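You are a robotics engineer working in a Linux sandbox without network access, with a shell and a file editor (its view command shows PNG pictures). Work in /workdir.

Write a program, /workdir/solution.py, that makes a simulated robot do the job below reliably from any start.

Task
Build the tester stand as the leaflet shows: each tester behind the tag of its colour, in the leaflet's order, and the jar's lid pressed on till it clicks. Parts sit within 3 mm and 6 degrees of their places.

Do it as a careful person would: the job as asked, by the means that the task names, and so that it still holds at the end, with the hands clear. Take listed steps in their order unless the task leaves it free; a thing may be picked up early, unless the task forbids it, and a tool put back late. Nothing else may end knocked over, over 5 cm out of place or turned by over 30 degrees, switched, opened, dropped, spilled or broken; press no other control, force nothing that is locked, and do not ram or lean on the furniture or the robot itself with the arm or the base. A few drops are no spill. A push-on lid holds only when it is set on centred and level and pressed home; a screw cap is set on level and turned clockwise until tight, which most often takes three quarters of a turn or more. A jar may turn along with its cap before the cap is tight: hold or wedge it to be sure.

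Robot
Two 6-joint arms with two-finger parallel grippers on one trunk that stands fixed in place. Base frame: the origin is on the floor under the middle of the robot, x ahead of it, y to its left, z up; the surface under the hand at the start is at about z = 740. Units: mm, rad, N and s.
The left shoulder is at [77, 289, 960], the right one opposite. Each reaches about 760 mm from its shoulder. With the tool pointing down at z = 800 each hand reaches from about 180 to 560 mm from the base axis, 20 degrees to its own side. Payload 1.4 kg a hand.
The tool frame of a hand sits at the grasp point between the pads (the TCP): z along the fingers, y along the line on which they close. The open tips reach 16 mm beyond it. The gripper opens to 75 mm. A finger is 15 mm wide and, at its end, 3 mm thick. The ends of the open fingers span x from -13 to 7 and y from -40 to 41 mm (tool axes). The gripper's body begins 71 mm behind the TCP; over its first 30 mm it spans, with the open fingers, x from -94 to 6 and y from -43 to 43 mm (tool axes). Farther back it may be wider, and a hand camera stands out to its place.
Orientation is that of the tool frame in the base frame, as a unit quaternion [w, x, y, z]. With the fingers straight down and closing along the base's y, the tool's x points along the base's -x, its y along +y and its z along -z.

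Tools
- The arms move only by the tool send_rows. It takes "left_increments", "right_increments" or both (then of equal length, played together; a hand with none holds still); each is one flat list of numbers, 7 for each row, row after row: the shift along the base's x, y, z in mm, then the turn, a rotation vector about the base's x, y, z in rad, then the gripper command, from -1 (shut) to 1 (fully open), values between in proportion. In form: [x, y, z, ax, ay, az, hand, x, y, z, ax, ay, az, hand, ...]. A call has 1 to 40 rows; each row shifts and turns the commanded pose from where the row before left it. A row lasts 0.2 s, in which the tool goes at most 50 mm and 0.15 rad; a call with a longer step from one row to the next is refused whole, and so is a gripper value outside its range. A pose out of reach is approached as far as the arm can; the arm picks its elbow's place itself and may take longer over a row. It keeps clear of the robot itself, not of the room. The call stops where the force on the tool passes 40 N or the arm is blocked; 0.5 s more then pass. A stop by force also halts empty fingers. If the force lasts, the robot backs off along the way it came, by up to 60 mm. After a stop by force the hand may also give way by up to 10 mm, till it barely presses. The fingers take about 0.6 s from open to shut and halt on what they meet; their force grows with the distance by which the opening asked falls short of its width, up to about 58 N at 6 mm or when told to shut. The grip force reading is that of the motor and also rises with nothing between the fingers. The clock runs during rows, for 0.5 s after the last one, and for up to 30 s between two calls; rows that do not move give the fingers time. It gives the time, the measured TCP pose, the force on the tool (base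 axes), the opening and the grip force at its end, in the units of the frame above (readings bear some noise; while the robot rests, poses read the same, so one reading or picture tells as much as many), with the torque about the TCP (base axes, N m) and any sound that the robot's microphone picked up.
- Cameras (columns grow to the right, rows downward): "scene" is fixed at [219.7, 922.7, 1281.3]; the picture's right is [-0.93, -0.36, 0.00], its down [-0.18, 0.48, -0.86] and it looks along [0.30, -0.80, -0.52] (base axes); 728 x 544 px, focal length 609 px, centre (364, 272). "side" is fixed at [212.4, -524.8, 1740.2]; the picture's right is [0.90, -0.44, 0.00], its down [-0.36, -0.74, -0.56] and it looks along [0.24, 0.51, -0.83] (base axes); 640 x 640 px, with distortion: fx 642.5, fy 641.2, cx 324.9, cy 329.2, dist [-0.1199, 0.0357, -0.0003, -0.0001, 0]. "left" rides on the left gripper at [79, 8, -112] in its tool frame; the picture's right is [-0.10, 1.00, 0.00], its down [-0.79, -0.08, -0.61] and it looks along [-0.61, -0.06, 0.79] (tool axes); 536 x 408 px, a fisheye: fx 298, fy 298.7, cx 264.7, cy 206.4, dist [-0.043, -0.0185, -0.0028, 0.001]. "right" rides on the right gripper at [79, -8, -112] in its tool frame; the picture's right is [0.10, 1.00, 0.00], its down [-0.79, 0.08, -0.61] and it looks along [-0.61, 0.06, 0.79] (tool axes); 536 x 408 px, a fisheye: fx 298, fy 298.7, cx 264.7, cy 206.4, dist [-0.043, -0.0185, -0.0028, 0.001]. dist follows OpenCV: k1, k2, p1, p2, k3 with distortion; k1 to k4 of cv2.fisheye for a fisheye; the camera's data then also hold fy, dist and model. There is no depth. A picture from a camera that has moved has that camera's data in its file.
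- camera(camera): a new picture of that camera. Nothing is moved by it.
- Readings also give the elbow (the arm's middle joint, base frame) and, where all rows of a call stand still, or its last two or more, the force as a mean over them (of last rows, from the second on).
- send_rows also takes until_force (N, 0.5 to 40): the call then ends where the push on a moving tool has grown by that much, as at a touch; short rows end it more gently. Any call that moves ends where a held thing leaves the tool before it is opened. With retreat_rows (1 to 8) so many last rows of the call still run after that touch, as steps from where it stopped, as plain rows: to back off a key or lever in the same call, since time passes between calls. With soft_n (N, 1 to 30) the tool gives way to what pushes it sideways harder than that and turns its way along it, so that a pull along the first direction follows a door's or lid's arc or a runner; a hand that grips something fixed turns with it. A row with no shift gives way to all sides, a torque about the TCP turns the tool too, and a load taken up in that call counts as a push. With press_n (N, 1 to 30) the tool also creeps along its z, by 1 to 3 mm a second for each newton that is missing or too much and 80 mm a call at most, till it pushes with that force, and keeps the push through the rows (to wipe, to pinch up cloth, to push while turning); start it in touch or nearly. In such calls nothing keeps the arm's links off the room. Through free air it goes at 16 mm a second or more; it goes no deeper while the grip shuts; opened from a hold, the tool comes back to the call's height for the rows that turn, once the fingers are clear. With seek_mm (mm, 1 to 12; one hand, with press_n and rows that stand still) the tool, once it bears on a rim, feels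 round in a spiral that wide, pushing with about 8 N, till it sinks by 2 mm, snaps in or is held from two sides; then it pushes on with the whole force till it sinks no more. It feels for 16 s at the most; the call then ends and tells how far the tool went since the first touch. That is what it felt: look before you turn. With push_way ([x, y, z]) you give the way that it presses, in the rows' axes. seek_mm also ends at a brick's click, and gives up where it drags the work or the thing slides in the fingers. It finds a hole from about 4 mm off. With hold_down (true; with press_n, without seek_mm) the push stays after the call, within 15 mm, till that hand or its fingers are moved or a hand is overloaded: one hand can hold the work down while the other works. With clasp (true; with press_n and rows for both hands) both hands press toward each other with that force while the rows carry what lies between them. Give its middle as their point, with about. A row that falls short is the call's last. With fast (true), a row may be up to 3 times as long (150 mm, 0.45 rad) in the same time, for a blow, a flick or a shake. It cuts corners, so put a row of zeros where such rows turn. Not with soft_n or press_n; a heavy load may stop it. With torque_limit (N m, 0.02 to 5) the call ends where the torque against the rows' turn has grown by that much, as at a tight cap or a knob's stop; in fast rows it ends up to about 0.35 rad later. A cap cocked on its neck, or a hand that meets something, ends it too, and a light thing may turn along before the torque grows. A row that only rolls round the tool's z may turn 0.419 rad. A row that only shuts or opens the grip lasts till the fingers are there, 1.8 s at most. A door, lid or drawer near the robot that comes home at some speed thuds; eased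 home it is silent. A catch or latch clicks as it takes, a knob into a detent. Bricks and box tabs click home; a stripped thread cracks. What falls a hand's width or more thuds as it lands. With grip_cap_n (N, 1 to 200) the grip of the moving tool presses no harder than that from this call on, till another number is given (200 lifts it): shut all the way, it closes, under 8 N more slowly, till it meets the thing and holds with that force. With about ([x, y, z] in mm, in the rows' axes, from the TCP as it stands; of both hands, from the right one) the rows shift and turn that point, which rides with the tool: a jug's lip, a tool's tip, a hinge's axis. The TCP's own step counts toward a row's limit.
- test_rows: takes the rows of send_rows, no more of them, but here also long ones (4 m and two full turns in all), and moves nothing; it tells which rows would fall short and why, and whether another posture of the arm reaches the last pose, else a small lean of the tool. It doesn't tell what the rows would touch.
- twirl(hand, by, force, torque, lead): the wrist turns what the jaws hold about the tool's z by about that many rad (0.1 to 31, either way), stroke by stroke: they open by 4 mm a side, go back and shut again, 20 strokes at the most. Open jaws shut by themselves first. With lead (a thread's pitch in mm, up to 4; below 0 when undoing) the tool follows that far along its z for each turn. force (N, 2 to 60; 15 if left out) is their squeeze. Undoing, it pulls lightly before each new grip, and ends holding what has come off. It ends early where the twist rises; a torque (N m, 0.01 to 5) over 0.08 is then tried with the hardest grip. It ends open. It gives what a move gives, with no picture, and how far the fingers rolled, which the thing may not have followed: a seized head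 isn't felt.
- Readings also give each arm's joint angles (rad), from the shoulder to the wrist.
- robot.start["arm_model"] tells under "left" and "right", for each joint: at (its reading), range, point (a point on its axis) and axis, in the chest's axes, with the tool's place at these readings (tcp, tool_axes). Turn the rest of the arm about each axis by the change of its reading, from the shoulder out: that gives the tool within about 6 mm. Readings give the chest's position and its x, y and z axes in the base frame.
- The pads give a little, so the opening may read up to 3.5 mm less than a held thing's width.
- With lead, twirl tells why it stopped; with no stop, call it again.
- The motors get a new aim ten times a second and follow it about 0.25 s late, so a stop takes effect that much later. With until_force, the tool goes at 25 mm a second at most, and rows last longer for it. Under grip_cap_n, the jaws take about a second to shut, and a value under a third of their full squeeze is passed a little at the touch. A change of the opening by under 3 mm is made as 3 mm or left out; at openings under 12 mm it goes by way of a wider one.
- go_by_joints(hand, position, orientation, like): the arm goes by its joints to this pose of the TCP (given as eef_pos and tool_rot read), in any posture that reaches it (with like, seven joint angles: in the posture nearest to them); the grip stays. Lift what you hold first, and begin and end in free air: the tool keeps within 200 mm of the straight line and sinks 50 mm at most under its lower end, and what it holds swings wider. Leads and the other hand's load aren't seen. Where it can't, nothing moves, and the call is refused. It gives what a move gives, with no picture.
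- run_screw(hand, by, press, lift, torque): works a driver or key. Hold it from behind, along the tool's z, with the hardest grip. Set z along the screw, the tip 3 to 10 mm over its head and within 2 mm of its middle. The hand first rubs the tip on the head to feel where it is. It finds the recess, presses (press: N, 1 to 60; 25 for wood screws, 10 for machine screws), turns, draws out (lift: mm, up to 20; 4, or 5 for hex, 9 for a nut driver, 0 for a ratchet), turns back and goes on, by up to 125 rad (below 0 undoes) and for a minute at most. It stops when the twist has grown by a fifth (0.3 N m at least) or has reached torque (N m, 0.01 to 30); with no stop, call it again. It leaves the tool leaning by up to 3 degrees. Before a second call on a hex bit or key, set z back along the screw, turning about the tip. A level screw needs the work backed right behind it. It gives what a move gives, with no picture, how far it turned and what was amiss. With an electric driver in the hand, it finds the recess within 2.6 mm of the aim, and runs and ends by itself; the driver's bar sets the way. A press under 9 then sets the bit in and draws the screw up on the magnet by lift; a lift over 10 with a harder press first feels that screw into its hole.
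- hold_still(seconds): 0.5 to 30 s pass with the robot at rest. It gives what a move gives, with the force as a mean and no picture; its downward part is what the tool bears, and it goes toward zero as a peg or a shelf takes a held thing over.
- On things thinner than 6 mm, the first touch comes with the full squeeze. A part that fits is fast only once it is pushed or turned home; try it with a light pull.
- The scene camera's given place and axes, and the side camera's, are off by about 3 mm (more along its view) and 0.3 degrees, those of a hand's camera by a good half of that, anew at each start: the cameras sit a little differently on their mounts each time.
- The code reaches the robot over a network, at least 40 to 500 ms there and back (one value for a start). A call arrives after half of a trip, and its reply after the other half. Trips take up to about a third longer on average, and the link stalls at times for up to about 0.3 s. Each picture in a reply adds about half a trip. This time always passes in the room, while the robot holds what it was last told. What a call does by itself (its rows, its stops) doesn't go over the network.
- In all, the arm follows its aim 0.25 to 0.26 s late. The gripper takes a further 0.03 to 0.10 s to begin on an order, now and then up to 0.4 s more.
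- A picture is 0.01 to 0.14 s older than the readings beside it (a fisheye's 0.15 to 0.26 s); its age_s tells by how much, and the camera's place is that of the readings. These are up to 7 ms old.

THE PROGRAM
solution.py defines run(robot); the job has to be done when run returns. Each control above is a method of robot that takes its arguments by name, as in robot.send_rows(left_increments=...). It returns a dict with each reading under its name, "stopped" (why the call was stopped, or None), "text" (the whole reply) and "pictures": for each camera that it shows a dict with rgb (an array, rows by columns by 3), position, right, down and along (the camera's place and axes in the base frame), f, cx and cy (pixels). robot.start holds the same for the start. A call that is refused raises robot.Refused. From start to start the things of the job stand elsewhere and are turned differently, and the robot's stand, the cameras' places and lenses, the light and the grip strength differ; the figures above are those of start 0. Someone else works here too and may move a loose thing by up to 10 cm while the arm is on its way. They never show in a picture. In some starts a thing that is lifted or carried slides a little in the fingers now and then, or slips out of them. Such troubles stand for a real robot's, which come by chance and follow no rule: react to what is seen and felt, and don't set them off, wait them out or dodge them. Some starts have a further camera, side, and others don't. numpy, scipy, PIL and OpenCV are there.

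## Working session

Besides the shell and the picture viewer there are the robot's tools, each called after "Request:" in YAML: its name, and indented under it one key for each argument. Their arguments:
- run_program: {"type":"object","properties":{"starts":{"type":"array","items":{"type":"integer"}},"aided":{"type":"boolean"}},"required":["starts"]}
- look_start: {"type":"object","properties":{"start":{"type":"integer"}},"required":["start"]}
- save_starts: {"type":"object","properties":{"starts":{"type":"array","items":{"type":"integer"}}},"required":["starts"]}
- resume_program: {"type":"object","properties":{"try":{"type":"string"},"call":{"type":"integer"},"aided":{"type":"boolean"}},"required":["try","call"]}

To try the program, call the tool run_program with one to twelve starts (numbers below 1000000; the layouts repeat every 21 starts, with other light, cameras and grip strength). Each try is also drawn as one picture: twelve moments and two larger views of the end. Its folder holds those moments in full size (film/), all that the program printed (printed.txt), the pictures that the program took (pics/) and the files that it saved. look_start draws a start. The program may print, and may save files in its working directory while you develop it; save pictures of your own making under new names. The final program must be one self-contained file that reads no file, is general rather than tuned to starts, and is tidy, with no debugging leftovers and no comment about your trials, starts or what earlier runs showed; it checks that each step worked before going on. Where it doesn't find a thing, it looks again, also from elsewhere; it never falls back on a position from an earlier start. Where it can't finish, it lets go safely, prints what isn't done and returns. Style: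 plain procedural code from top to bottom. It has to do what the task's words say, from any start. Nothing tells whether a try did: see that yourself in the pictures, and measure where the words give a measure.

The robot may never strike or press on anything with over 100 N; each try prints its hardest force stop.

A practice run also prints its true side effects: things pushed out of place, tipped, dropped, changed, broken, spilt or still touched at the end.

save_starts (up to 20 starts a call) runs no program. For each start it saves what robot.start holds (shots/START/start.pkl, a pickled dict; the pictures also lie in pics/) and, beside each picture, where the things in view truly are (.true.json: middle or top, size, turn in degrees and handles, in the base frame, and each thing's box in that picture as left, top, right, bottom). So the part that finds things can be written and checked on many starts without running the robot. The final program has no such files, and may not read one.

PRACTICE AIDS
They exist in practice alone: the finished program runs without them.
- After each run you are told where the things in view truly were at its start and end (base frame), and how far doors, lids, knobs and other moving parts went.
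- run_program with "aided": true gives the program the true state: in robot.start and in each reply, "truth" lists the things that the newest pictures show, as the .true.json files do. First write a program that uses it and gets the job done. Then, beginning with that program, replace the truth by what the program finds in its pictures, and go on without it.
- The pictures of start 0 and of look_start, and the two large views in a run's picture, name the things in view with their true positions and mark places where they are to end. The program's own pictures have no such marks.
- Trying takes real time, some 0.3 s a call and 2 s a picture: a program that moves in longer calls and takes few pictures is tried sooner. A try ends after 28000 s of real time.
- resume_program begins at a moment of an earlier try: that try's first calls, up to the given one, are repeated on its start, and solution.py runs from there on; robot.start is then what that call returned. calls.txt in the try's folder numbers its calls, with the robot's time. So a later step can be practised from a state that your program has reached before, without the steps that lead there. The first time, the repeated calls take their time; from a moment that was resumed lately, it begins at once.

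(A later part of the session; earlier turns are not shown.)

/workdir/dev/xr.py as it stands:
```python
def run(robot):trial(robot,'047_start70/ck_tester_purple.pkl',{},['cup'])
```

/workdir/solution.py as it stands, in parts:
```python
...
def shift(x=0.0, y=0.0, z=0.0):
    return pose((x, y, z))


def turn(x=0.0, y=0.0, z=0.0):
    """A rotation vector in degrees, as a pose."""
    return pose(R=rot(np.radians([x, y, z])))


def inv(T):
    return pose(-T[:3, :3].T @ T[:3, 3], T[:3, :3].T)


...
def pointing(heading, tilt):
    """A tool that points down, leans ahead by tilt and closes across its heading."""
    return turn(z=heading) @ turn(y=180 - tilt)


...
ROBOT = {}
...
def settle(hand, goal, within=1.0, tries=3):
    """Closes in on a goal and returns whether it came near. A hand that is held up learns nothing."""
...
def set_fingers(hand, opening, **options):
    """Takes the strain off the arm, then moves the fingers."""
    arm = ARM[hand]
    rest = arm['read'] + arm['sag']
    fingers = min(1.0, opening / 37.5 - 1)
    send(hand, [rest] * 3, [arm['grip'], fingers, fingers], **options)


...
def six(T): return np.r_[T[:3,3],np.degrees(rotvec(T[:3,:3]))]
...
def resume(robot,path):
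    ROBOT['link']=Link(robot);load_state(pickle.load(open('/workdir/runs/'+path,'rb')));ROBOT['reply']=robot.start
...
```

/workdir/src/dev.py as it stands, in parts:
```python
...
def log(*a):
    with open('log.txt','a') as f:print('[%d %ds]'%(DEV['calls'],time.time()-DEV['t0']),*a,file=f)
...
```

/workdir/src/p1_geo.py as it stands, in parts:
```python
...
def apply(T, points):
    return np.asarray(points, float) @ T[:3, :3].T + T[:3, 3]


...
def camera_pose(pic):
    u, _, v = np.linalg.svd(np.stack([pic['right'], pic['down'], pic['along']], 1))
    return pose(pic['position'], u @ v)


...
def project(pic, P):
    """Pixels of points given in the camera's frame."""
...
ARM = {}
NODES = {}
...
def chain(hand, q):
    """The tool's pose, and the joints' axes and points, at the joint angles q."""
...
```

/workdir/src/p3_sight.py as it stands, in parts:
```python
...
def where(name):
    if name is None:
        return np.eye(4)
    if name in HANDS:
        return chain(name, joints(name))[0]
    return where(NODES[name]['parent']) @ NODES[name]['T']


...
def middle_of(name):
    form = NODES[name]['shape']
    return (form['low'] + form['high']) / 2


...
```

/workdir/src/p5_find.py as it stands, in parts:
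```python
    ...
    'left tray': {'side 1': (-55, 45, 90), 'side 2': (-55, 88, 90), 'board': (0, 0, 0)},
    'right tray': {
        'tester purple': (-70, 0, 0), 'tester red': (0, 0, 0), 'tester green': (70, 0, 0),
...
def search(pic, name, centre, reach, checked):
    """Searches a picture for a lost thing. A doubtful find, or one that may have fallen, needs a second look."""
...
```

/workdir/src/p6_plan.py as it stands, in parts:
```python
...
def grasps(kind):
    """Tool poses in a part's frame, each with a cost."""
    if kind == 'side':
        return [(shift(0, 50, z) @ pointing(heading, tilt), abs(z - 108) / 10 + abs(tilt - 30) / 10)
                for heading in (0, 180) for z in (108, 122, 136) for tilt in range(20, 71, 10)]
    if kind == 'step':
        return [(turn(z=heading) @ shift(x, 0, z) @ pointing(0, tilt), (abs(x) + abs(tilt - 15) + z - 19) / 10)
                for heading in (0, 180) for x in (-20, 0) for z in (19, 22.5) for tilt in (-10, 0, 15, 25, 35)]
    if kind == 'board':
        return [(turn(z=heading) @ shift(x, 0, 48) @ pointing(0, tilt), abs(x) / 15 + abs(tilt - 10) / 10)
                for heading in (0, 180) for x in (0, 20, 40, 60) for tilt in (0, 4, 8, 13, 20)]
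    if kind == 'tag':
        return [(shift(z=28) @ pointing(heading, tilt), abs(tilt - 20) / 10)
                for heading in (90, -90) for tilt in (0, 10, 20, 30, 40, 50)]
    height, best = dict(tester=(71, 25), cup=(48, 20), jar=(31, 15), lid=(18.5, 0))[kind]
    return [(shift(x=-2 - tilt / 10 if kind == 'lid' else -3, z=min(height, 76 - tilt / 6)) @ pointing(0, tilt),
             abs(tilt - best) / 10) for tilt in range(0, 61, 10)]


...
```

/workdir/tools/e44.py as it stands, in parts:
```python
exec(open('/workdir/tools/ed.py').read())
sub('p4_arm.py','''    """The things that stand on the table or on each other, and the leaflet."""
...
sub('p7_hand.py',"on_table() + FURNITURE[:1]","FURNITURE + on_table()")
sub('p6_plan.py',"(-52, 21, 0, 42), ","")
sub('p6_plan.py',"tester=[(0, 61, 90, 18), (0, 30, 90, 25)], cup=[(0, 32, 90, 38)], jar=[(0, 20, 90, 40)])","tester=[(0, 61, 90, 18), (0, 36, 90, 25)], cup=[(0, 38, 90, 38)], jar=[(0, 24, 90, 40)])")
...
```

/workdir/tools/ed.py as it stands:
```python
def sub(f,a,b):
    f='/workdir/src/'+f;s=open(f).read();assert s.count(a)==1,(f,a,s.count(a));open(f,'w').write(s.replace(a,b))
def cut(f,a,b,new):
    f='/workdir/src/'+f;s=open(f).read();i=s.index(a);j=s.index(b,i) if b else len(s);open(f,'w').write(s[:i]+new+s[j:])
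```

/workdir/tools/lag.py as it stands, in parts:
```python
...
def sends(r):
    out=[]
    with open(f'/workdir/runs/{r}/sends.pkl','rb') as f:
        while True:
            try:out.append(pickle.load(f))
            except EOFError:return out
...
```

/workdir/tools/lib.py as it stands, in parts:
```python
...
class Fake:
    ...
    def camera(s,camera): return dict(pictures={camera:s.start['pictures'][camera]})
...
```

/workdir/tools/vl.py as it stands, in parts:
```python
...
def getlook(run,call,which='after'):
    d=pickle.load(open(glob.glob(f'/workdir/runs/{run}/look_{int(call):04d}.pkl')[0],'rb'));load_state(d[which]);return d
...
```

View /workdir/viz/v.png

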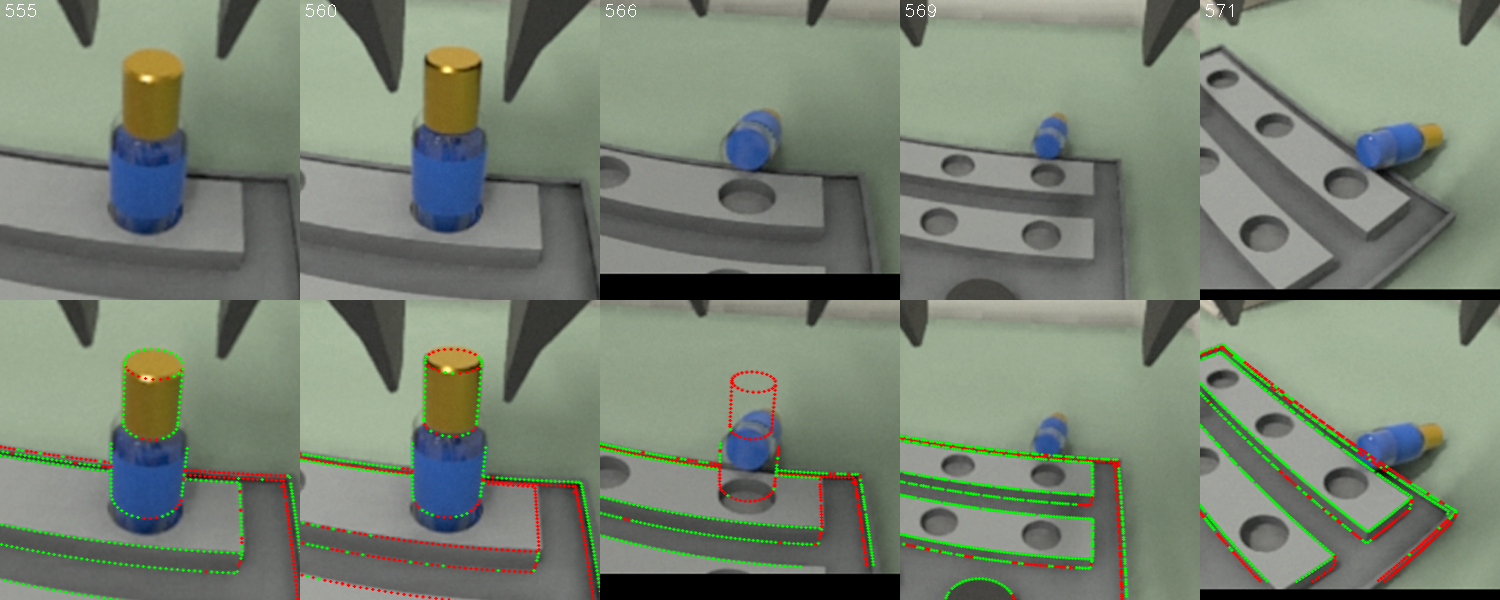

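```bash
cd /workdir && cat > tools/t66.py <<'EOF'
exec(open('/workdir/tools/vl.py').read().split("if __name__")[0])
run,look_call,a,b=sys.argv[1],int(sys.argv[2]),int(sys.argv[3]),int(sys.argv[4])
d=getlook(run,look_call);name=d['wanted'][0];W=where(name)
f=open(f'/workdir/runs/{run}/sends.pkl','rb');S=[]
while True:
    try:S.append(pickle.load(f))
    except EOFError:break
for s in S:
    if a<=s['call']<=b:
        h=s['hand'];T=chain(h,s['q1']+NODES[h]['T'])[0];C=chain(h,s['cmd'][-1]+NODES[h]['T'])[0]
        print(s['call'],s['by'],len(s['cmd']),'at',(T[:3,3]-W[:3,3]).round(1),'cmd',(C[:3,3]-W[:3,3]).round(1),'q1',np.degrees(s['q1']).round(1),'cmd-q1',np.degrees(s['cmd'][-1]-s['q1']).round(2),s['force'])
print(np.degrees(ARM[h]['sag']),np.degrees(ARM[h]['lag']),np.degrees(NODES[h]['T']))
EOF
python tools/t66.py 051_start84 560 549 565; python tools/t66.py 051_start76 575 566 581;python tools/t66.py 051_start80 435 425 440; sed -n 555,566p runs/051_start84/calls.txt | cut -c1-150
```

```text
550 travel 20 at [-16.3   1.5 123.9] cmd [-15.6  -4.4 119.4] q1 [-5.1 53.7 53.6 43.3 89.2  2.3] cmd-q1 [-0.54  0.71 -0.31 -0.25  0.23  0.25] [-5.1, 1.9, -1.0]
553 grip 3 at [-15.1   2.7 125.2] cmd [-17.7  -1.1 125.6] q1 [-5.  53.6 53.6 43.  89.1  2.2] cmd-q1 [-0.33 -0.33  0.4   0.27  0.32  0.12] [0.5, -0.8, -0.2]
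554 glide 3 at [-12.2   1.2  97.4] cmd [-9.9 -3.5 92.6] q1 [-5.2 56.7 53.9 40.6 88.8  2.1] cmd-q1 [-0.55  0.9  -0.55 -0.51 -0.47 -0.49] [-1.9, 0.5, 0.8]
556 glide 1 at [-12.4   2.2  97.7] cmd [-14.4  -2.6  91.4] q1 [-5.2 56.6 54.  40.6 88.6  2.1] cmd-q1 [-0.59  1.05 -0.86  0.84 -0.47 -0.55] [-5.0, 0.9, -1.0]
557 glide 1 at [-11.2   1.6  99. ] cmd [-13.6  -2.9  91.7] q1 [-5.3 56.6 53.7 40.6 88.6  2.1] cmd-q1 [-0.58  1.13 -0.83  0.87 -0.52 -0.59] [-6.0, 1.3, -1.0]
558 glide 1 at [ -8.7   3.2 100.3] cmd [-13.    0.2  91.5] q1 [-5.2 57.1 52.7 41.  88.1  1.9] cmd-q1 [-0.32  0.78  0.09  0.5  -0.08 -0.47] [-2.8, -0.4, -0.7]
559 glide 5 at [-2.5  1.1 74.3] cmd [-2.  -6.6 65.5] q1 [-5.3 60.4 52.2 38.1 88.2  1.8] cmd-q1 [-0.54  1.1  -0.14 -0.79  0.73  0.05] [-0.7, 0.1, -0.3]
561 glide 1 at [-4.4  1.9 69.1] cmd [-5.3 -3.5 67.5] q1 [-5.2 60.4 53.3 37.3 88.3  1.9] cmd-q1 [-0.34  0.06  0.24 -0.24  0.77  0.28] [1.1, 0.3, 0.9]
562 grip 3 at [-6.4  3.2 65.7] cmd [-5.5 -1.2 69.6] q1 [-5.1 60.4 54.  37.  88.3  1.8] cmd-q1 [-0.36 -0.12 -0.6   0.47  0.23  0.03] [-0.8, -0.4, -0.4]
563 let_go 3 at [-7.7  3.5 63.8] cmd [-7.5  0.1 66.2] q1 [-5.1 60.4 54.4 36.9 88.2  1.8] cmd-q1 [-0.22 -0.16 -0.21  0.23  0.35 -0.1 ] [0.0, -0.2, 0.3]
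564 glide 7 at [-22.8   5.1 108.5] cmd [-24.8   1.7 118.8] q1 [-5.1 53.5 57.2 41.2 88.4  1.8] cmd-q1 [-0.33 -0.72 -1.07  1.9   0.08 -0.15] [1.5, -0.7, -0.4]
565 travel 4 at [-21.4   1.8 119.3] cmd [-20.8  -4.  127.6] q1 [-5.4 43.1 77.8 19.9 88.2  1.9] cmd-q1 [-0.51 -0.88 -0.03  0.08  0.34  0.32] [3.8, -0.1, 0.1]
[-0.23 -0.15  0.39 -0.01  0.2  -0.09] [0.31 1.11 0.65 0.65 0.45 0.38] [ 0.28 -0.23  0.07 -0.74  1.43 -2.26]
567 travel 28 at [-15.9   0.4 129.7] cmd [-16.1  -0.1 124.4] q1 [-6.2 52.  55.5 39.6 90.   2.7] cmd-q1 [-0.12  0.98 -0.84  0.6  -0.16  0.18] [0.2, 0.0, 0.5]
569 grip 3 at [-15.9  -0.1 129.9] cmd [-15.   -0.6 133.1] q1 [-6.3 52.1 55.4 39.6 90.   2.7] cmd-q1 [-0.13 -0.29 -0.05 -0.08 -0.35 -0.14] [0.8, -0.8, 0.3]
570 glide 3 at [-12.8   2.4  96.9] cmd [-6.8  2.7 95.6] q1 [-6.1 55.3 56.5 36.3 89.6  2.8] cmd-q1 [-0.08  1.14 -1.63 -0.18 -0.59  0.05] [-5.2, 0.2, -0.3]
573 glide 1 at [-10.8   1.7  98.3] cmd [-10.    0.6  95.1] q1 [-6.1 55.6 55.7 36.6 89.9  2.7] cmd-q1 [-0.06  1.02 -1.33  0.79  0.11 -0.16] [-0.5, 0.1, -0.5]
574 glide 5 at [ 0.3 -0.  76.5] cmd [ 1.2 -1.3 69.4] q1 [-6.1 59.3 54.1 33.7 89.8  2.8] cmd-q1 [-0.17  1.14 -0.66 -0.15 -0.26 -0.25] [-0.5, 0.2, -0.3]
576 glide 1 at [-4.   0.7 68.1] cmd [-2.8 -0.2 65.8] q1 [-6.1 60.8 52.4 35.9 89.9  2.7] cmd-q1 [ 0.09  1.42 -2.39  1.59  0.5  -0.16] [-1.2, -0.2, -0.4]
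577 glide 1 at [-2.8  0.8 69.4] cmd [-2.6 -0.1 66.1] q1 [-6.  61.2 51.5 36.5 90.3  2.7] cmd-q1 [ 0.01  1.25 -1.88  1.34  0.25 -0.19] [-3.5, 0.2, 0.4]
578 grip 3 at [-3.4  0.1 67.3] cmd [-1.6 -0.9 72.6] q1 [-6.1 61.1 52.1 35.9 90.1  2.5] cmd-q1 [-0.07  0.13 -1.41  1.09  0.02  0.02] [-0.9, 0.3, -1.3]
579 let_go 3 at [-3.3 -0.7 67.3] cmd [-2.2 -1.5 70.5] q1 [-6.1 61.2 52.  36.  90.2  2.6] cmd-q1 [-0.14  0.01 -0.69  0.5  -0.3  -0.2 ] [-2.0, 0.6, -0.3]
580 glide 7 at [-16.9   0.6 115. ] cmd [-12.6  -0.9 132.8] q1 [-6.2 54.8 53.1 41.4 90.1  2.6] cmd-q1 [-0.1  -0.83 -2.01  1.3  -0.04 -0.12] [0.9, -0.2, -0.3]
581 travel 4 at [-20.1   2.7 118.4] cmd [-17.2   2.3 129.7] q1 [-5.8 43.8 75.9 19.7 90.9  3.2] cmd-q1 [ 0.04 -1.15  0.08 -0.43  0.23  0.27] [3.4, -0.7, -0.2]
[-0.24 -0.1  -0.29  0.17 -0.32 -0.16] [0.17 1.07 0.61 0.49 0.39 0.23] [-0.38 -0.44  0.06  2.25 -0.11 -3.2 ]
426 travel 25 at [-18.5  -5.6 126.1] cmd [-19.3  -7.5 120.4] q1 [14.8 45.4 72.3 20.7 91.9  1.3] cmd-q1 [ 0.03  0.79 -0.55  0.72  0.71  0.21] [-3.4, -0.3, -0.2]
428 grip 3 at [-18.5  -4.  126.8] cmd [-17.9  -3.7 128.9] q1 [15.  45.4 72.  21.  92.   1.3] cmd-q1 [ 0.09 -0.07 -0.28  0.21  0.36  0.38] [-1.1, -0.1, -0.8]
429 glide 3 at [-12.1  -4.1  96.4] cmd [-7.5 -5.2 92.4] q1 [14.8 49.5 71.5 18.  92.   1.3] cmd-q1 [ 0.02  1.1  -0.9  -0.52  0.91  0.37] [-2.7, -0.8, 0.8]
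431 glide 1 at [-12.8  -3.4  92.3] cmd [-13.7  -5.1  84.8] q1 [15.  49.9 71.6 17.8 92.5  1.4] cmd-q1 [-0.    0.71  0.19 -0.33  0.5   0.02] [-2.4, -1.4, 0.6]
432 glide 1 at [-13.7  -4.5  93.3] cmd [ -8.8  -3.4 109.9] q1 [14.9 49.7 71.6 18.2 92.3  1.4] cmd-q1 [-0.04 -1.11 -1.13  0.7  -0.02  0.23] [-1.9, -0.1, -1.4]
433 glide 1 at [-7.9 -2.3 99.1] cmd [ -5.4  -2.  103.6] q1 [15.  49.9 70.6 17.8 92.4  1.4] cmd-q1 [ 0.02 -0.27 -0.2  -0.27  0.21 -0.03] [-0.1, 0.0, 0.9]
434 glide 6 at [-0.4 -1.1 71.9] cmd [ 1.2 -1.3 65.8] q1 [14.9 54.2 68.7 15.7 92.3  1.4] cmd-q1 [-0.05  0.92 -0.29 -0.61  0.03 -0.  ] [-2.3, -1.0, 1.0]
436 glide 1 at [-1.3  0.6 72.4] cmd [-1.6  1.4 78.2] q1 [15.1 54.2 68.7 15.9 92.3  1.4] cmd-q1 [ 0.1  -1.09  1.05 -0.73  0.04 -0.12] [1.1, -0.1, -1.0]
437 glide 1 at [-4.5 -1.2 65. ] cmd [-3.9 -2.2 67.1] q1 [15.  54.2 70.2 14.7 92.5  1.5] cmd-q1 [-0.04 -0.13 -0.26  0.37  0.2  -0.21] [-2.6, -0.4, -0.2]
438 grip 3 at [-4.7 -0.2 65.4] cmd [-4.9 -0.5 66.2] q1 [15.1 54.2 70.2 14.8 92.4  1.5] cmd-q1 [ 0.09 -0.07 -0.12  0.3   0.47  0.23] [-0.9, -0.1, 0.6]
439 let_go 3 at [-4.7  0.1 65.5] cmd [-5.1  0.5 66.7] q1 [15.1 54.2 70.1 14.8 92.4  1.5] cmd-q1 [ 0.13 -0.12 -0.11  0.32  0.35  0.19] [-0.4, -0.3, -0.5]
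440 glide 7 at [-22.5  -4.5 110.1] cmd [-25.   -4.4 118.6] q1 [15.1 46.3 73.8 19.3 92.4  1.5] cmd-q1 [ 0.18 -1.15  0.03  1.11  0.4   0.2 ] [2.0, 0.8, -0.5]
[ 0.17 -0.11 -0.01  0.1   0.36  0.32] [0.18 1.   0.57 0.67 0.33 0.29] [-0.79 -0.25  0.15  0.89 -2.42 -1.41]
555 1116.5 s camera
556 1118.0 s send_rows
557 1119.0 s send_rows
558 1120.0 s send_rows
559 1121.9 s send_rows
560 1122.2 s camera
561 1123.5 s send_rows
562 1126.5 s send_rows
563 1128.1 s send_rows
564 1130.2 s send_rows
565 1133.0 s send_rows
566 1133.4 s camera
```

```bash
cd /workdir && cat mk.sh b.sh; python - <<'EOF'
import pickle
d=pickle.load(open('/workdir/runs/051_start84/look_0560.pkl','rb'));pickle.dump(d['after'],open('/workdir/runs/051_start84/ck_560.pkl','wb'));print(d['after']['calls'])
EOF
./b.sh; cat >> solution.py <<'EOF'
def run(robot):
    resume(robot,'051_start84/ck_560.pkl');name='tester blue';hand='right'
    grasp=turn(z=np.degrees(np.arctan2(3,-0.01)))@shift(x=-3,z=71)@pointing(0,30)
    settle(hand,where(name)@grasp,3.5,2)
    def show(tag):
        r=ROBOT['link'].camera(camera='right');ROBOT['link'].camera(camera='side')
        print(tag,six(inv(where(name)@grasp)@where(hand)),ARM[hand]['opening'],[(t['centre'],t['tilt']) for t in r.get('truth',[]) if 'blue tester' in t['name']])
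    show('before')
    set_fingers(hand,0,grip_cap_n=14);show('shut')
    set_fingers(hand,33);show('open')
EOF
```

```text
#!/bin/sh
# mk.sh RUN_startN tag 'drops' ['names'] : dev build that resumes at a checkpoint
echo "def run(robot):trial(robot,'$1/ck_$2.pkl',$3,${4:-None})" > dev/xr.py; ./b.sh dev/xr.py
grep -h "checkpoint $(echo $2 | tr _ ' ') call" runs/$1/log.txt | tail -1
#!/bin/sh
cat src/p[0-9]*.py src/dev.py "$@" > solution.py && python -c "import ast;ast.parse(open('solution.py').read())"
560
```

Request:
resume_program:
  try: "051_start84"
  call: 560
  aided: true

```text
start 84: the program ran to its end; ended at 1130 s after 9 calls; force stops 0; side effects: none; picture: runs/052_start84/film.png
truly, at the start (base frame, mm): pink stone plinth middle [520.0, 94.0, 750.0], turned 31.0 degrees; stepped side middle [619.0, 451.0, 825.0], turned 4.0 degrees; stepped side middle [662.0, 454.0, 825.0], turned 4.0 degrees; wooden step middle [320.0, 409.0, 748.0], turned -101.0 degrees; wooden step middle [516.0, 389.0, 754.0], turned -86.0 degrees; name board middle [578.0, 393.0, 778.0], turned -86.0 degrees; red scent tag middle [475.0, -191.0, 763.0], turned -95.0 degrees; red tester middle [583.0, -270.0, 784.0], turned -95.0 degrees; orange scent tag middle [463.0, -331.0, 763.0], turned -95.0 degrees; orange tester middle [649.0, -206.0, 784.0], turned -95.0 degrees; yellow scent tag middle [435.0, -188.0, 763.0], turned -95.0 degrees; yellow tester middle [643.0, -275.0, 784.0], turned -95.0 degrees; green scent tag middle [469.0, -261.0, 763.0], turned -95.0 degrees; green tester middle [577.0, -340.0, 784.0], turned -95.0 degrees; blue scent tag middle [424.0, -327.0, 763.0], turned -95.0 degrees; blue tester middle [637.0, -345.0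, 784.0], turned -95.0 degrees
truly, at the end (base frame, mm): pink stone plinth middle [403.0, 63.0, 750.0], turned -39.0 degrees; stepped side middle [494.0, 25.0, 825.0], turned -39.0 degrees; stepped side middle [346.0, 144.0, 825.0], turned -39.0 degrees; wooden step middle [398.0, 56.0, 798.0], turned -39.0 degrees; wooden step middle [430.0, 96.0, 832.0], turned -39.0 degrees; name board middle [451.0, 124.0, 905.0], turned -39.0 degrees; red scent tag middle [375.0, 120.0, 846.0], turned -39.0 degrees; red tester middle [389.0, 138.0, 864.0], turned -45.0 degrees; orange scent tag middle [420.0, 84.0, 846.0], turned -39.0 degrees; orange tester middle [435.0, 102.0, 864.0], turned -56.0 degrees; yellow scent tag middle [465.0, 48.0, 846.0], turned -39.0 degrees; yellow tester middle [480.0, 66.0, 864.0], turned -44.0 degrees; green scent tag middle [343.0, 80.0, 812.0], turned -39.0 degrees; green tester middle [357.0, 98.0, 830.0], turned -33.0 degrees; blue scent tag middle [389.0, 44.0, 812.0], turned -38.0 degrees; blue tester middle [650.0, -347.0, 785.0], turned -85.0 degrees
before [ 2.3   1.13  0.87 -0.16  0.17 -0.07] 33.4 [([637.0, -345.0, 784.0], 0)]
shut [ 2.09  1.35  0.87 -0.31 -0.05 -0.14] 0.0 [([650.0, -347.0, 785.0], 26)]
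open [ 4.78  1.31  2.33 -0.16  0.19 -0.07] 33.1 [([650.0, -347.0, 785.0], 26)]
```

```bash
cd /workdir && ls runs/052_start84/pics | tail -12; python - <<'EOF'
exec(open('/workdir/tools/vl.py').read().split("if __name__")[0])
for c in (552,555,560):
    for w in ('before','after'):
        d=getlook('051_start84',c,w);W=where('tester blue')
        print(c,w,'tester',apply(W,middle_of('tester blue')).round(1),'in tray',six(NODES['tester blue']['T']).round(1),'tray',six(where('right tray')).round(1),'hand',where('right')[:3,3].round(1),'err',np.degrees(NODES['right']['T']).round(2),'cam',six(inv(ARM['right']['bracket'])@NODES['camera right']['T']).round(2))
import cv2,glob
fs=sorted(glob.glob('/workdir/runs/052_start84/pics/*.png'))[-6:]
ims=[]
for f in fs:
    im=cv2.imread(f)
    if 'right' in f: im=im[::-1,::-1][110:310,170:370]
    else:
        import json;t=json.load(open(f.replace('.png','.json')));pic=dict(t);C=camera_pose(pic);u=project(pic,apply(inv(C),np.array([[637,-345,800.]])))[0].astype(int);im=im[u[1]-40:u[1]+40,u[0]-40:u[0]+40]
    ims.append(cv2.resize(im,(400,400),interpolation=cv2.INTER_CUBIC))
cv2.imwrite('/workdir/viz/v.png',np.vstack([np.hstack(ims[0::2]),np.hstack(ims[1::2])]))
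EOF
```

```text
614_right.json
614_right.png
615_side.json
615_side.png
617_right.json
617_right.png
618_side.json
618_side.png
620_right.json
620_right.png
621_side.json
621_side.png
552 before tester [ 636.7 -347.9  784.1] in tray [70.4 60.8  8.  -0.   0.1 -0. ] tray [ 582.1 -272.5  740.    -0.1   -0.1  -94.9] hand [ 619.6 -346.9  868.8] err [ 0.21  0.01  0.28 -0.89  1.39 -2.33] cam [-0.62 -0.55 -0.99  0.16 -0.16 -0.13]
552 after tester [ 636.7 -347.9  784.1] in tray [70.5 60.8  8.  -0.   0.1 -0. ] tray [ 582.1 -272.5  740.    -0.1   -0.1  -94.9] hand [ 621.6 -346.9  873.3] err [ 0.26 -0.24  0.14 -0.81  1.4  -2.27] cam [-0.62 -0.56 -0.97  0.16 -0.16 -0.13]
555 before tester [ 636.7 -347.9  784.1] in tray [70.5 60.8  8.  -0.   0.1 -0. ] tray [ 582.1 -272.5  740.    -0.1   -0.1  -94.9] hand [ 624.5 -346.7  845.3] err [ 0.26 -0.24  0.14 -0.81  1.4  -2.27] cam [-0.62 -0.56 -0.97  0.16 -0.16 -0.13]
555 after tester [ 636.7 -347.8  784.1] in tray [70.4 60.8  8.  -0.   0.1 -0. ] tray [ 582.1 -272.5  740.    -0.1   -0.1  -94.9] hand [ 624.9 -347.   845.4] err [ 0.24 -0.19  0.11 -0.82  1.48 -2.26] cam [-0.62 -0.56 -0.97  0.16 -0.16 -0.13]
560 before tester [ 636.7 -347.8  784.1] in tray [70.4 60.8  8.  -0.   0.1 -0. ] tray [ 582.1 -272.5  740.    -0.1   -0.1  -94.9] hand [ 634.2 -347.4  822. ] err [ 0.24 -0.19  0.11 -0.82  1.48 -2.26] cam [-0.62 -0.56 -0.97  0.16 -0.16 -0.13]
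560 after tester [ 636.7 -347.9  784.1] in tray [70.4 60.8  8.  -0.   0.1 -0. ] tray [ 582.1 -272.5  740.    -0.1   -0.1  -94.9] hand [ 635.  -347.1  822.9] err [ 0.28 -0.23  0.07 -0.74  1.43 -2.26] cam [-0.62 -0.56 -0.96  0.16 -0.17 -0.13]
```

View /workdir/viz/v.png

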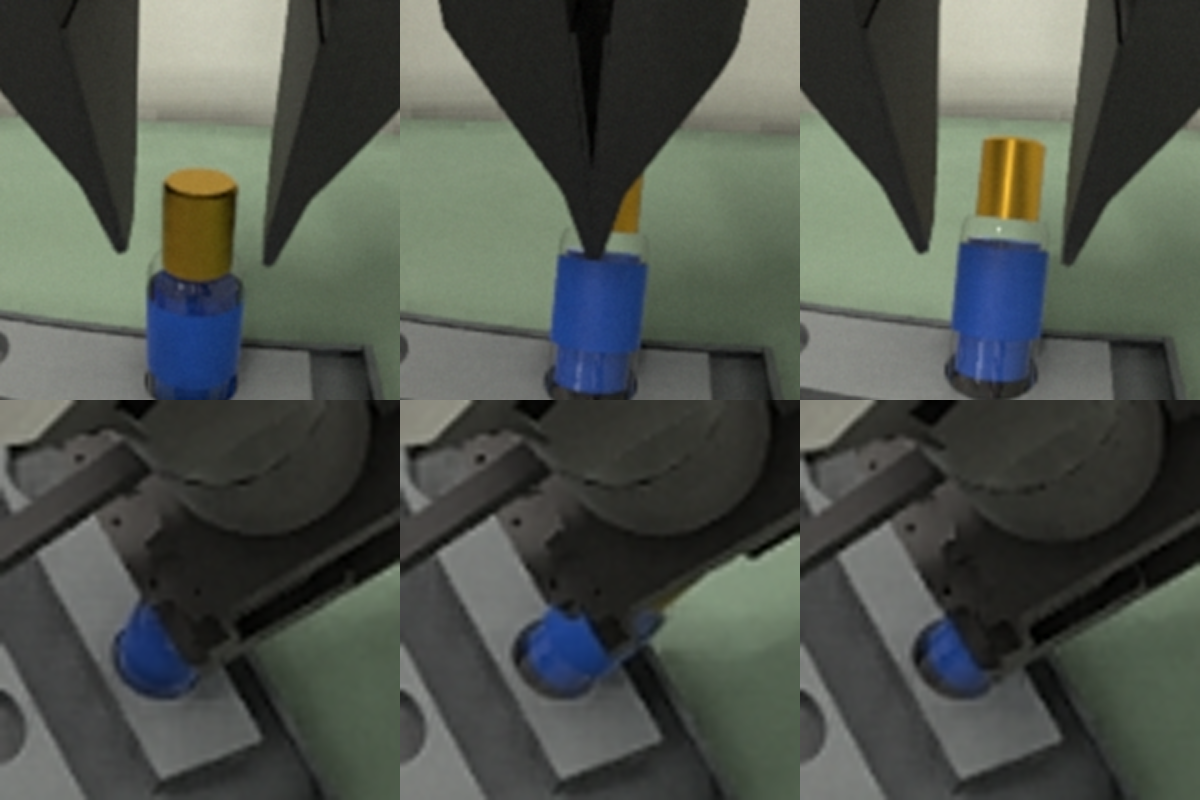

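```bash
cd /workdir && grep -n -A8 "^FINGER\|def tester\|def bottle" src/p2_model.py | head -60; grep -n "tester" src/p2_model.py; python - <<'EOF'
import re,glob,numpy as np,collections
R=[]
for f in sorted(glob.glob('/workdir/runs/0[34][0-9]_start*/log.txt')+glob.glob('/workdir/runs/051_start*/log.txt')):
    if f.split('/')[-2][:3] not in('047','051'):continue
    L=open(f).read().split('\n');cur=None
    for l in L:
        m=re.search(r'PICK right tester (\w+) \[(.*?)\] ([\d.]+)',l)
        if m:cur=(m[1],np.array(m[2].split(),float),float(m[3]))
        m=re.search(r'shut \[(.*?)\] ([\d.]+)',l)
        if m and cur:
            e=np.array(m[1].split(),float);t=np.radians(cur[2]);x,z=e[0]+6.5,e[2]+16
            R.append((f.split('/')[-2],cur[0],cur[2],-3+z*np.sin(t)-x*np.cos(t),cur[1][2]-z*np.cos(t)-x*np.sin(t),e[1],float(m[2])));cur=None
by=collections.defaultdict(list)
for r in R:by[r[2]].append(r[3:])
for k,v in sorted(by.items()):v=np.array(v);print(k,len(v),'corner x %.1f±%.1f z %.1f±%.1f min %.1f'%(v[:,0].mean(),v[:,0].std(),v[:,1].mean(),v[:,1].std(),v[:,1].min()))
for r in sorted(R,key=lambda r:r[4])[:14]:print(r[:3],np.round(r[3:],1))
print([ (r[:3],np.round(r[3:],1)) for r in R if not 14<r[6]<20])
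EOF
```

```text
119:def tester_solids(colour):
120-    glass = [cylinder(0, 0, zs, 12, 'glass', [], False) for zs in ((0, 0.3), (42, 47))]
121-    return glass + [cylinder(0, 0, (8.5, 18), 10.1, colour + ' scent', [8.5]),
122-                    cylinder(0, 0, (18, 42), 12.4, colour, [18]), cylinder(0, 0, (50, 72), 8.6, 'gold')]
123-
124-
125-def tray_solids(x, front, back, rails):
126-    rim = [((-x, 3 - x), (front, back)), ((x - 3, x), (front, back)),
127-           (span(x - 3), (front, front + 3)), (span(x - 3), (back - 3, back))]
--
133:FINGER = np.array([(-50, 4.4, 23.3, -67.5), (-12, 0.3, 7.5, -27), (15, 0, 2.6, -5.8)])
134-
135-
136-def finger_solids(side):
137-    """FINGER lists levels: the tool's z, inner face, outer face and back edge."""
138-    rings = [[(x, side * y, z) for x in (6.5, back) for y in (inner, outer)]
139-             for z, inner, outer, back in FINGER]
140-    return [hull(rings[0] + rings[1], 'finger'), hull(rings[1] + rings[2], 'finger'),
141-            box((-94, 7), (side * 3.3, side * 24), (-70, -50), 'finger', False)]
119:def tester_solids(colour):
161:    **{'tester ' + c: tester_solids(c) for c in COLOURS},
20.0 7 corner x -3.9±1.3 z 54.0±0.7 min 52.7
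30.0 46 corner x -0.5±1.6 z 54.8±2.1 min 48.6
40.0 48 corner x 2.7±1.5 z 54.0±1.7 min 48.9
50.0 45 corner x 5.1±1.1 z 53.2±1.1 min 50.9
60.0 1 corner x 9.1±0.0 z 54.5±0.0 min 54.5
('051_start84', 'blue', 30.0) [-4.3 48.6  2.6  0. ]
('051_start80', 'orange', 40.0) [ 0.8 48.9  1.  23.8]
('051_start76', 'blue', 40.0) [ 1.4 49.5  0.6 23.7]
('051_start76', 'blue', 30.0) [-2.1 50.1 -0.8 23.9]
('047_start67', 'red', 40.0) [ 1.4 50.8 -0.5 17.3]
('047_start66', 'red', 50.0) [ 3.3 50.9 -1.3 17.3]
('051_start86', 'red', 50.0) [ 3.6 51.1 -0.7 17.2]
('051_start85', 'orange', 50.0) [ 2.6 51.4  0.6 17.2]
('047_start75', 'yellow', 50.0) [ 4.5 51.6 -0.  17.4]
('047_start75', 'green', 30.0) [-2.6 51.7  1.5 17.1]
('047_start70', 'red', 50.0) [ 3.4 51.8 -0.  17.2]
('047_start65', 'orange', 50.0) [ 3.7 51.9  0.2 17.2]
('047_start68', 'yellow', 50.0) [ 4.1 52.   0.1 17.1]
('051_start80', 'red', 50.0) [ 5.7 52.1 -0.7 17. ]
[(('047_start68', 'blue', 30.0), array([ 5.1, 59.8, -0. , 32.7])), (('051_start76', 'blue', 30.0), array([-2.1, 50.1, -0.8, 23.9])), (('051_start76', 'blue', 40.0), array([ 1.4, 49.5,  0.6, 23.7])), (('051_start80', 'orange', 40.0), array([ 0.8, 48.9,  1. , 23.8])), (('051_start84', 'blue', 30.0), array([-4.3, 48.6,  2.6,  0. ]))]
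```

```bash
cd /workdir && python - <<'EOF'
exec(open('/workdir/tools/ed.py').read())
sub('p6_plan.py',"tester=(71, 25)","tester=(73.5, 25)")
sub('p6_plan.py',"z=min(height, 76 - tilt / 6))","z=min(height, 81 - tilt / 4))")
EOF
grep -n "min(height" src/p6_plan.py | awk '{print length($0)}'; cat src/p5_find.py
```

```text
115


# ---------------------------------------------------------- finding things

STOCK = {
    'left tray': {'side 1': (-55, 45, 90), 'side 2': (-55, 88, 90), 'board': (0, 0, 0)},
    'right tray': {
        'tester purple': (-70, 0, 0), 'tester red': (0, 0, 0), 'tester green': (70, 0, 0),
        'tester orange': (-70, 60, 0), 'tester yellow': (0, 60, 0), 'tester blue': (70, 60, 0),
        'tag red': (-70, -114, 0), 'tag green': (0, -114, 0), 'tag orange': (70, -114, 0),
        'tag yellow': (-70, -154, 0), 'tag purple': (0, -154, 0), 'tag blue': (70, -154, 0)}}
SOCKET_FLOOR, TRAY_FLOOR = 8.0, 6.0
ROUND, PLATES = ('tester', 'cup', 'jar', 'lid'), ('side', 'board', 'tag')
LEANS = dict(step=[35, -35, 90, -90, 150, 180], tester=[70, 90, 110], cup=[90], jar=[90], lid=[25])


def kind_of(name):
    return name.split()[0]


def declare_things():
    """Makes a node for each thing; none of them is found yet."""
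    for name in ('right tray', 'left tray', 'plinth', 'jar', 'lid', 'cup', 'step 1', 'step 2'):
        put(name, None, shift(z=TABLE), on_surface(1, 1))
        NODES[name].update(lost=True, seen=False)
    for tray, parts in STOCK.items():
        for name, (x, y, yaw) in parts.items():
            put(name, tray, shift(x, y, SOCKET_FLOOR) @ turn(z=yaw), spread(0.4, 0.4, 0.2, 0.3, 0.3, 0.3), True)


def map_cells(points):
    """The columns and rows of points on a map of the table with 2 mm to a cell."""
    return np.clip((points[..., :2] + (0, 560)) / 2, 0, (499, 639)).astype(np.int32)


def map_values(field, points):
    cells = map_cells(points)
    return field[cells[..., 1], cells[..., 0]]


def relief(name):
    """A map of the height of all that stands on the table, but for one thing."""
    heights = np.full((640, 500), TABLE, np.float32)
    solids = [apply(W, skin(solid)) for form, W in on_table(name) for solid in form['solids']]
    for points in sorted(solids, key=lambda points: points[:, 2].max()):
        cv2.fillConvexPoly(heights, cv2.convexHull(map_cells(points)), points[:, 2].max())
    return heights


def resting(name, posture, spots, heights):
    """Shifts that bring a thing in some posture to rest on the heights at these spots."""
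    points = apply(posture, NODES[name]['shape']['skin'])
    return np.c_[spots, (map_values(heights, spots[:, None] + points[:, :2]) - points[:, 2]).max(1)]


def over(name, points, margin=0.0):
    """Which points of the table lie under a thing."""
    local, form = apply(inv(where(name)), np.c_[points, np.full(len(points), TABLE)]), NODES[name]['shape']
    return ((local > form['low'] - margin) & (local < form['high'] + margin))[:, :2].all(1)


def may_have_fallen(name):
    return NODES[name]['seen'] and name not in ('plinth', *STOCK)


def floor_under(points, name):
    """What a thing would be on at these points: a tray, the plinth, the table (None), or 'taken'."""
    floors, fallen = np.where(points[:, 0] < LEAFLET, None, 'taken'), may_have_fallen(name)
    for thing in [thing for thing in things() if name not in lineage(thing) and lineage(thing)[-1] not in HANDS]:
        if thing in STOCK or (thing == 'plinth' and fallen):
            floors[over(thing, points) & (floors != 'taken')] = 'taken' if name in ('plinth', *STOCK) else thing
        elif not fallen or kind_of(thing) == kind_of(name) or 'plinth' not in lineage(thing):
            floors[over(thing, points, 0 if fallen else 10)] = 'taken'
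    return floors


def alone(name, floor):
    """The scenery with nothing but a thing on its floor."""
    return {key: (NODES[key]['shape'], where(key)) for key in family(name) + [floor] * (floor in things())}


def breadth(name):
    """Turns the x axis into the one that a part topples about, and y into the way in which it falls."""
    return turn(z=0 if kind_of(name) in ('board', 'tag', 'step') else 90)


def postures(name):
    """The ways in which a thing may rest, about its middle. Those that look alike stay as they were."""
    kind, leans = kind_of(name), [0]
    if may_have_fallen(name):
        leans += [20, 45, 70, 90, -20, -45, -70, -90] if kind in PLATES else LEANS[kind]
    yaws = np.arange(-180, 180, 5 if NODES[name]['shape']['high'][0] > 100 else 10)
    if name in STOCK or kind in ('board', 'tag'):
        yaws = np.arange(-120, -59, 5) if name in STOCK else yaw_of(where(name)) + yaws[abs(yaws) < 90]
    return [turn(z=yaw) @ breadth(name) @ turn(x=lean) @ inv(breadth(name)) @ shift(z=-middle_of(name)[2])
            for lean in leans for yaw in (yaws if lean or kind not in ROUND else [0])]


def tint_of(pic):
    """By how much (log) the colours of a picture differ from the paints."""
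    C, pixels = where(pic['node']), RNG.random((800, 2)) * pic['rgb'].shape[1::-1]
    depth, colour, _ = cast(scenery().values(), C[:3, 3], sight_line(pic, pixels) @ C[:3, :3].T)
    known = in_picture(pic, pixels) & (depth > 150) & (colour != PAINT['wall']).any(1)
    change = log_colour(colours_at(pic, 1.5, pixels)) - log_colour(colour)
    return np.median(np.vstack([change[known], np.zeros(3)]), 0)


def unexplained(pic):
    """A mask of the pixels that show none of the known parts."""
    mask, to_camera = np.ones(pic['rgb'].shape[:2], np.uint8), inv(where(pic['node']))
    for form, W in on_table('plinth', *STOCK):
        for points in (apply(to_camera @ W, skin(solid)) for solid in form['solids']):
            if (points[:, 2] > 0.3 * norm(points)).all():
                cv2.fillConvexPoly(mask, cv2.convexHull(project(pic, points).astype(np.int32)), 0)
    return mask


def paint_scores(pic, name, moves, tint, mask):
    """How well the colours of a thing's faces fit (up to 1) when it is shifted by each of the moves."""
    C, form, W = where(pic['node']), NODES[name]['shape'], where(name)
    rays = unit(apply(W, RNG.uniform(form['low'], form['high'], (40, 3))) - C[:3, 3])
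    depth, colour, item = cast([(form, W)], C[:3, 3], rays)
    pixels = project(pic, ((depth[:, None] * rays)[item == 0] + moves[:, None]) @ C[:3, :3])
    change = log_colour(colours_at(pic, 1.5, pixels)) - log_colour(colour[item == 0]) - tint
    shade = change.mean(-1, keepdims=True)
    column, row = np.clip(pixels.astype(int), 0, np.subtract(mask.shape[::-1], 1)).transpose(2, 0, 1)
    likeness = np.exp(-norm(shade / 0.7) ** 2 - norm((change - shade) / 0.35) ** 2) * mask[row, column]
    return likeness.sum(1) / max(1, (item == 0).sum())


def guesses(pic, name, centre, reach, heights):
    """Likely poses of a thing within a box, best first, by a coarse match of its edges and colours."""
    form, C, tint, mask = NODES[name]['shape'], where(pic['node']), tint_of(pic), unexplained(pic)
    step = np.clip(norm(form['high'] - form['low']) / 28, 3.5, 9)
    grid = np.meshgrid(*(np.arange(c - r, c + r + 1, step) for c, r in zip(centre, reach)))
    grid = np.stack(grid, -1).reshape(-1, 2)
    floors, rays = floor_under(grid, name), np.c_[grid, map_values(heights, grid) + 15] - C[:3, 3]
    shown = in_picture(pic, project(pic, rays @ C[:3, :3]), -30) & (unit(rays) @ C[:3, 2] > 0.4) & (floors != 'taken')
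    if kind_of(name) in ROUND:
        shown &= cast(scenery().values(), C[:3, 3], unit(rays))[0] > norm(rays) - 20
    tiles = (grid - grid[0]) // (0.4 * np.median(norm(rays))) @ [1, 100] + 0.5 * floors.astype(bool)
    memory, found, ways = remember(), [], postures(name)
    for tile, posture in itertools.product(np.unique(tiles[shown]), ways):
        mine = shown & (tiles == tile)
        spots = resting(name, posture, grid[mine], heights)
        middle = spots[norm(spots - spots.mean(0)).argmin()]
        NODES[name].update(parent=None, T=pose(middle) @ posture, lost=False)
        s = edge_samples(dict(pic, wide=True), family(name), alone(name, floors[mine][0]), 4.0)
        if len(s['item']) >= 8:
            s = subset(s, np.argsort(-s['sure'] * RNG.random(len(s['sure'])))[:90])
            points = (apply(inv(C), s['point']) + ((spots - middle) @ C[:3, :3])[:, None]).astype(np.float32)
            pixels = project(pic, points)
            blur = float(np.clip(round(0.7 * step * pic['f'] / norm(middle - C[:3, 3])), 1.5, 7))
            score = edge_scores(pic, s, pixels, blur) * in_picture(pic, pixels).mean(1)
            top = np.argsort(-score)[:100 if may_have_fallen(name) else 12]
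            if may_have_fallen(name):
                lofty = np.clip((spots[top, 2] - TABLE - 25) / 150, 0, 0.25)
                score[top] *= (1 - lofty) * min(1, s['sure'].sum() / 25) ** 0.5
                score[top] *= 0.3 + paint_scores(pic, name, spots[top] - middle, tint, mask)
            found += [(score[k], pose(spots[k]) @ posture) for k in top if score[k] > 0.25]
    restore(memory)
    best = []
    for _, W in sorted(found, key=lambda guess: -guess[0])[:2000]:
        if len(best) < 6 + len(ways) / 40 and all(max(np.divide(apart(W, V), (3 * step, 20))) > 1 for V in best):
            best.append(W)
    return best


def try_guess(pic, name, W, cov=None):
    """Fits a thing from a guess, and leaves the filter as it was.

    The outcome tells how well it fits, how sure the find is, the pose with its spread, and the filter's state.
    """
    memory, outcome, fallen = remember(), dict(share=0.0, sure=0.0), may_have_fallen(name)
    doubt = spread(6, 6, 6, 8, 8, 6) if fallen else on_surface(6, 4)
    for _ in range(2 if cov is None else 1):
        restore(memory)
        floor = holder_of(name) or floor_under(apply(W, [middle_of(name)])[:, :2], name)[0]
        if floor == 'taken':
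            return outcome
        put(name, floor, inv(where(floor)) @ W, in_own_frame(name, W, doubt) if cov is None else cov + np.eye(6) * 1e-4)
        NODES[name].update(lost=False, seen=True)
        share, W = fit(pic, family(name), 0.3), where(name)
        if share < 0.3:
            break
    points = skin_of(name)
    afloat = floor not in HANDS and (points[:, 2] - map_values(relief(name), points)).min() > 12
    share *= points[:, 2].min() > TABLE - 8 and not afloat
    shown = len(edge_samples(pic, family(name), scenery())['item'])
    whole = len(edge_samples(dict(pic, wide=True), family(name), alone(name, floor))['item'])
    states = NODES[name]['states']
    needed = max(0.65 * whole, 50 if cov is None or not fallen else 28)
    outcome.update(share=share, sure=share * min(1, shown / needed), edges=shown,
                   pose=W, cov=BELIEF['cov'][states, states], state=remember())
    restore(memory)
    log('   guess', name, apply(W, middle_of(name)).round(), np.degrees(np.arccos(0.999999 * W[2, 2])).round(), yaw_of(W).round(), round(share, 2), shown, whole)
    return outcome


def turn_if_reversed(pic, name):
    """A step or the plinth looks nearly the same when turned round; this keeps the better way."""
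    if kind_of(name) not in ('plinth', 'step') or (inv(where(name)) @ where(pic['node']))[2, 3] < 50:
        return False
    ahead, reverse = (try_guess(pic, name, where(name) @ turn(z=yaw)) for yaw in (0, 180))
    if reverse['sure'] > max(ahead['sure'], 0.6):
        restore(reverse['state'])
    return reverse['sure'] > max(ahead['sure'], 0.6)


def merit_of(outcome):
    return outcome['share'] * outcome['edges'] ** 0.15


def accept(pic, name, outcomes):
    sound = [outcome for outcome in outcomes if outcome['sure'] > 0.78]
    if sound:
        restore(max(sound, key=merit_of)['state'])
        turn_if_reversed(pic, name)


def hunting_grounds(name):
    """The middle and the half size of the parts of the table where a thing is looked for, in turn."""
    x, y, *reach = {'right tray': (590, -220, 100, 170), 'left tray': (560, 420, 100, 170),
                    'plinth': (500, 100, 130, 180)}.get(name, (420, 380, 190, 200))
    if name not in ('plinth', *STOCK) and kind_of(name) != 'step':
        tray = 'left tray' if name == 'cup' or name in STOCK['left tray'] else 'right tray'
        (x, y), reach = where(tray)[:2, 3], (170, 150)
    grounds = [(*where(name)[:2, 3], 140, 140)] * NODES[name]['seen'] + [(x, y, *reach)]
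    grounds += [(480, band, 280, 220) for band in sorted((-320, 80, 480), key=lambda band: abs(band - y))]
    return np.reshape(grounds, (-1, 2, 2))


def look_at_spot(spot, half, stay):
    camera = min(HANDS, key=lambda hand: norm(spot - ARM[hand]['base']) + 1000 * bool(held(hand)))
    watch(camera, spot + list(itertools.product((-half, 0, half), (-half, 0, half), [0])), stay=stay, slant=1.2)
    return look(camera)


def search(pic, name, centre, reach, checked):
    """Searches a picture for a lost thing. A doubtful find, or one that may have fallen, needs a second look."""
    heights, outcomes = cv2.erode(relief(name), np.ones((5, 5))), []
    for W in [where(name)] * NODES[name]['seen'] + guesses(pic, name, centre, reach, heights):
        outcomes.append(try_guess(pic, name, W))
        if outcomes[-1]['sure'] > 0.88 and not may_have_fallen(name):
            break
    if not may_have_fallen(name):
        accept(pic, name, outcomes)
    hints = sorted((outcome for outcome in outcomes if outcome['share'] > 0.64), key=lambda hint: -merit_of(hint))
    spots = [apply(hint['pose'], middle_of(name)) for hint in hints]
    for spot in spots[:2]:
        if NODES[name]['lost'] and sum(norm(spot - earlier) < 15 for earlier in checked) < 2:
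            checked.append(spot)
            pic = look_at_spot(spot, 45, -1)
            accept(pic, name, [try_guess(pic, name, hint['pose'], hint['cov']) for hint in hints])


def find(name):
    """Looks for a lost thing with the fixed cameras, and with a hand's from several places."""
    for hand in HANDS:
        room = gap(arm_balls(hand, joints(hand)), unknown())
        if room < 15:
            glide(hand, shift(z=25 - room) @ where(hand))
    views, checked = [(0, 0), *ROBOT['fixed'], (-0.6, -0.4), (0.3, 0.6), (0.3, -0.6)], []
    if kind_of(name) not in ROUND and not may_have_fallen(name):
        views.sort(key=lambda view: view not in ROBOT['fixed'])
    for (centre, reach), view in itertools.product(hunting_grounds(name), views):
        if view in ROBOT['fixed']:
            pic = look(view)
        else:
            pic = look_at_spot(np.r_[centre + view * reach, TABLE + 15], 90, -1 if any(view) else 0.03)
        search(pic, name, centre, reach, checked)
        if not NODES[name]['lost']:
            return


def find_lost(*needed):
    """Finds these things and what they stand on, where they are lost."""
    for name in [link for name in needed for link in lineage(name)[::-1]]:
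        if NODES[name]['lost']:
            find(name)
        if NODES[name]['lost']:
            raise Trouble(f'the {name} cannot be found')


def expect(camera, name, leeway=10):
    """Looks at a thing; if it, or what it stands on, has gone by more than leeway (mm), the plan is void."""
    before, pic, root = NODES[name]['T'], look(camera, name, SHIFTS), lineage(name)[-1]
    if turn_if_reversed(pic, name):
        raise Trouble(f'the {name} lies the other way round')
    if UNSEEN < pic['share'][name] < 0.5:
        NODES[root if root in pic['astray'] else name]['lost'] = root not in HANDS
        raise Trouble(f'the {name} is not where it was')
    if apart(before, NODES[name]['T'])[0] > leeway:
        raise Trouble(f'the {name} has shifted')
```

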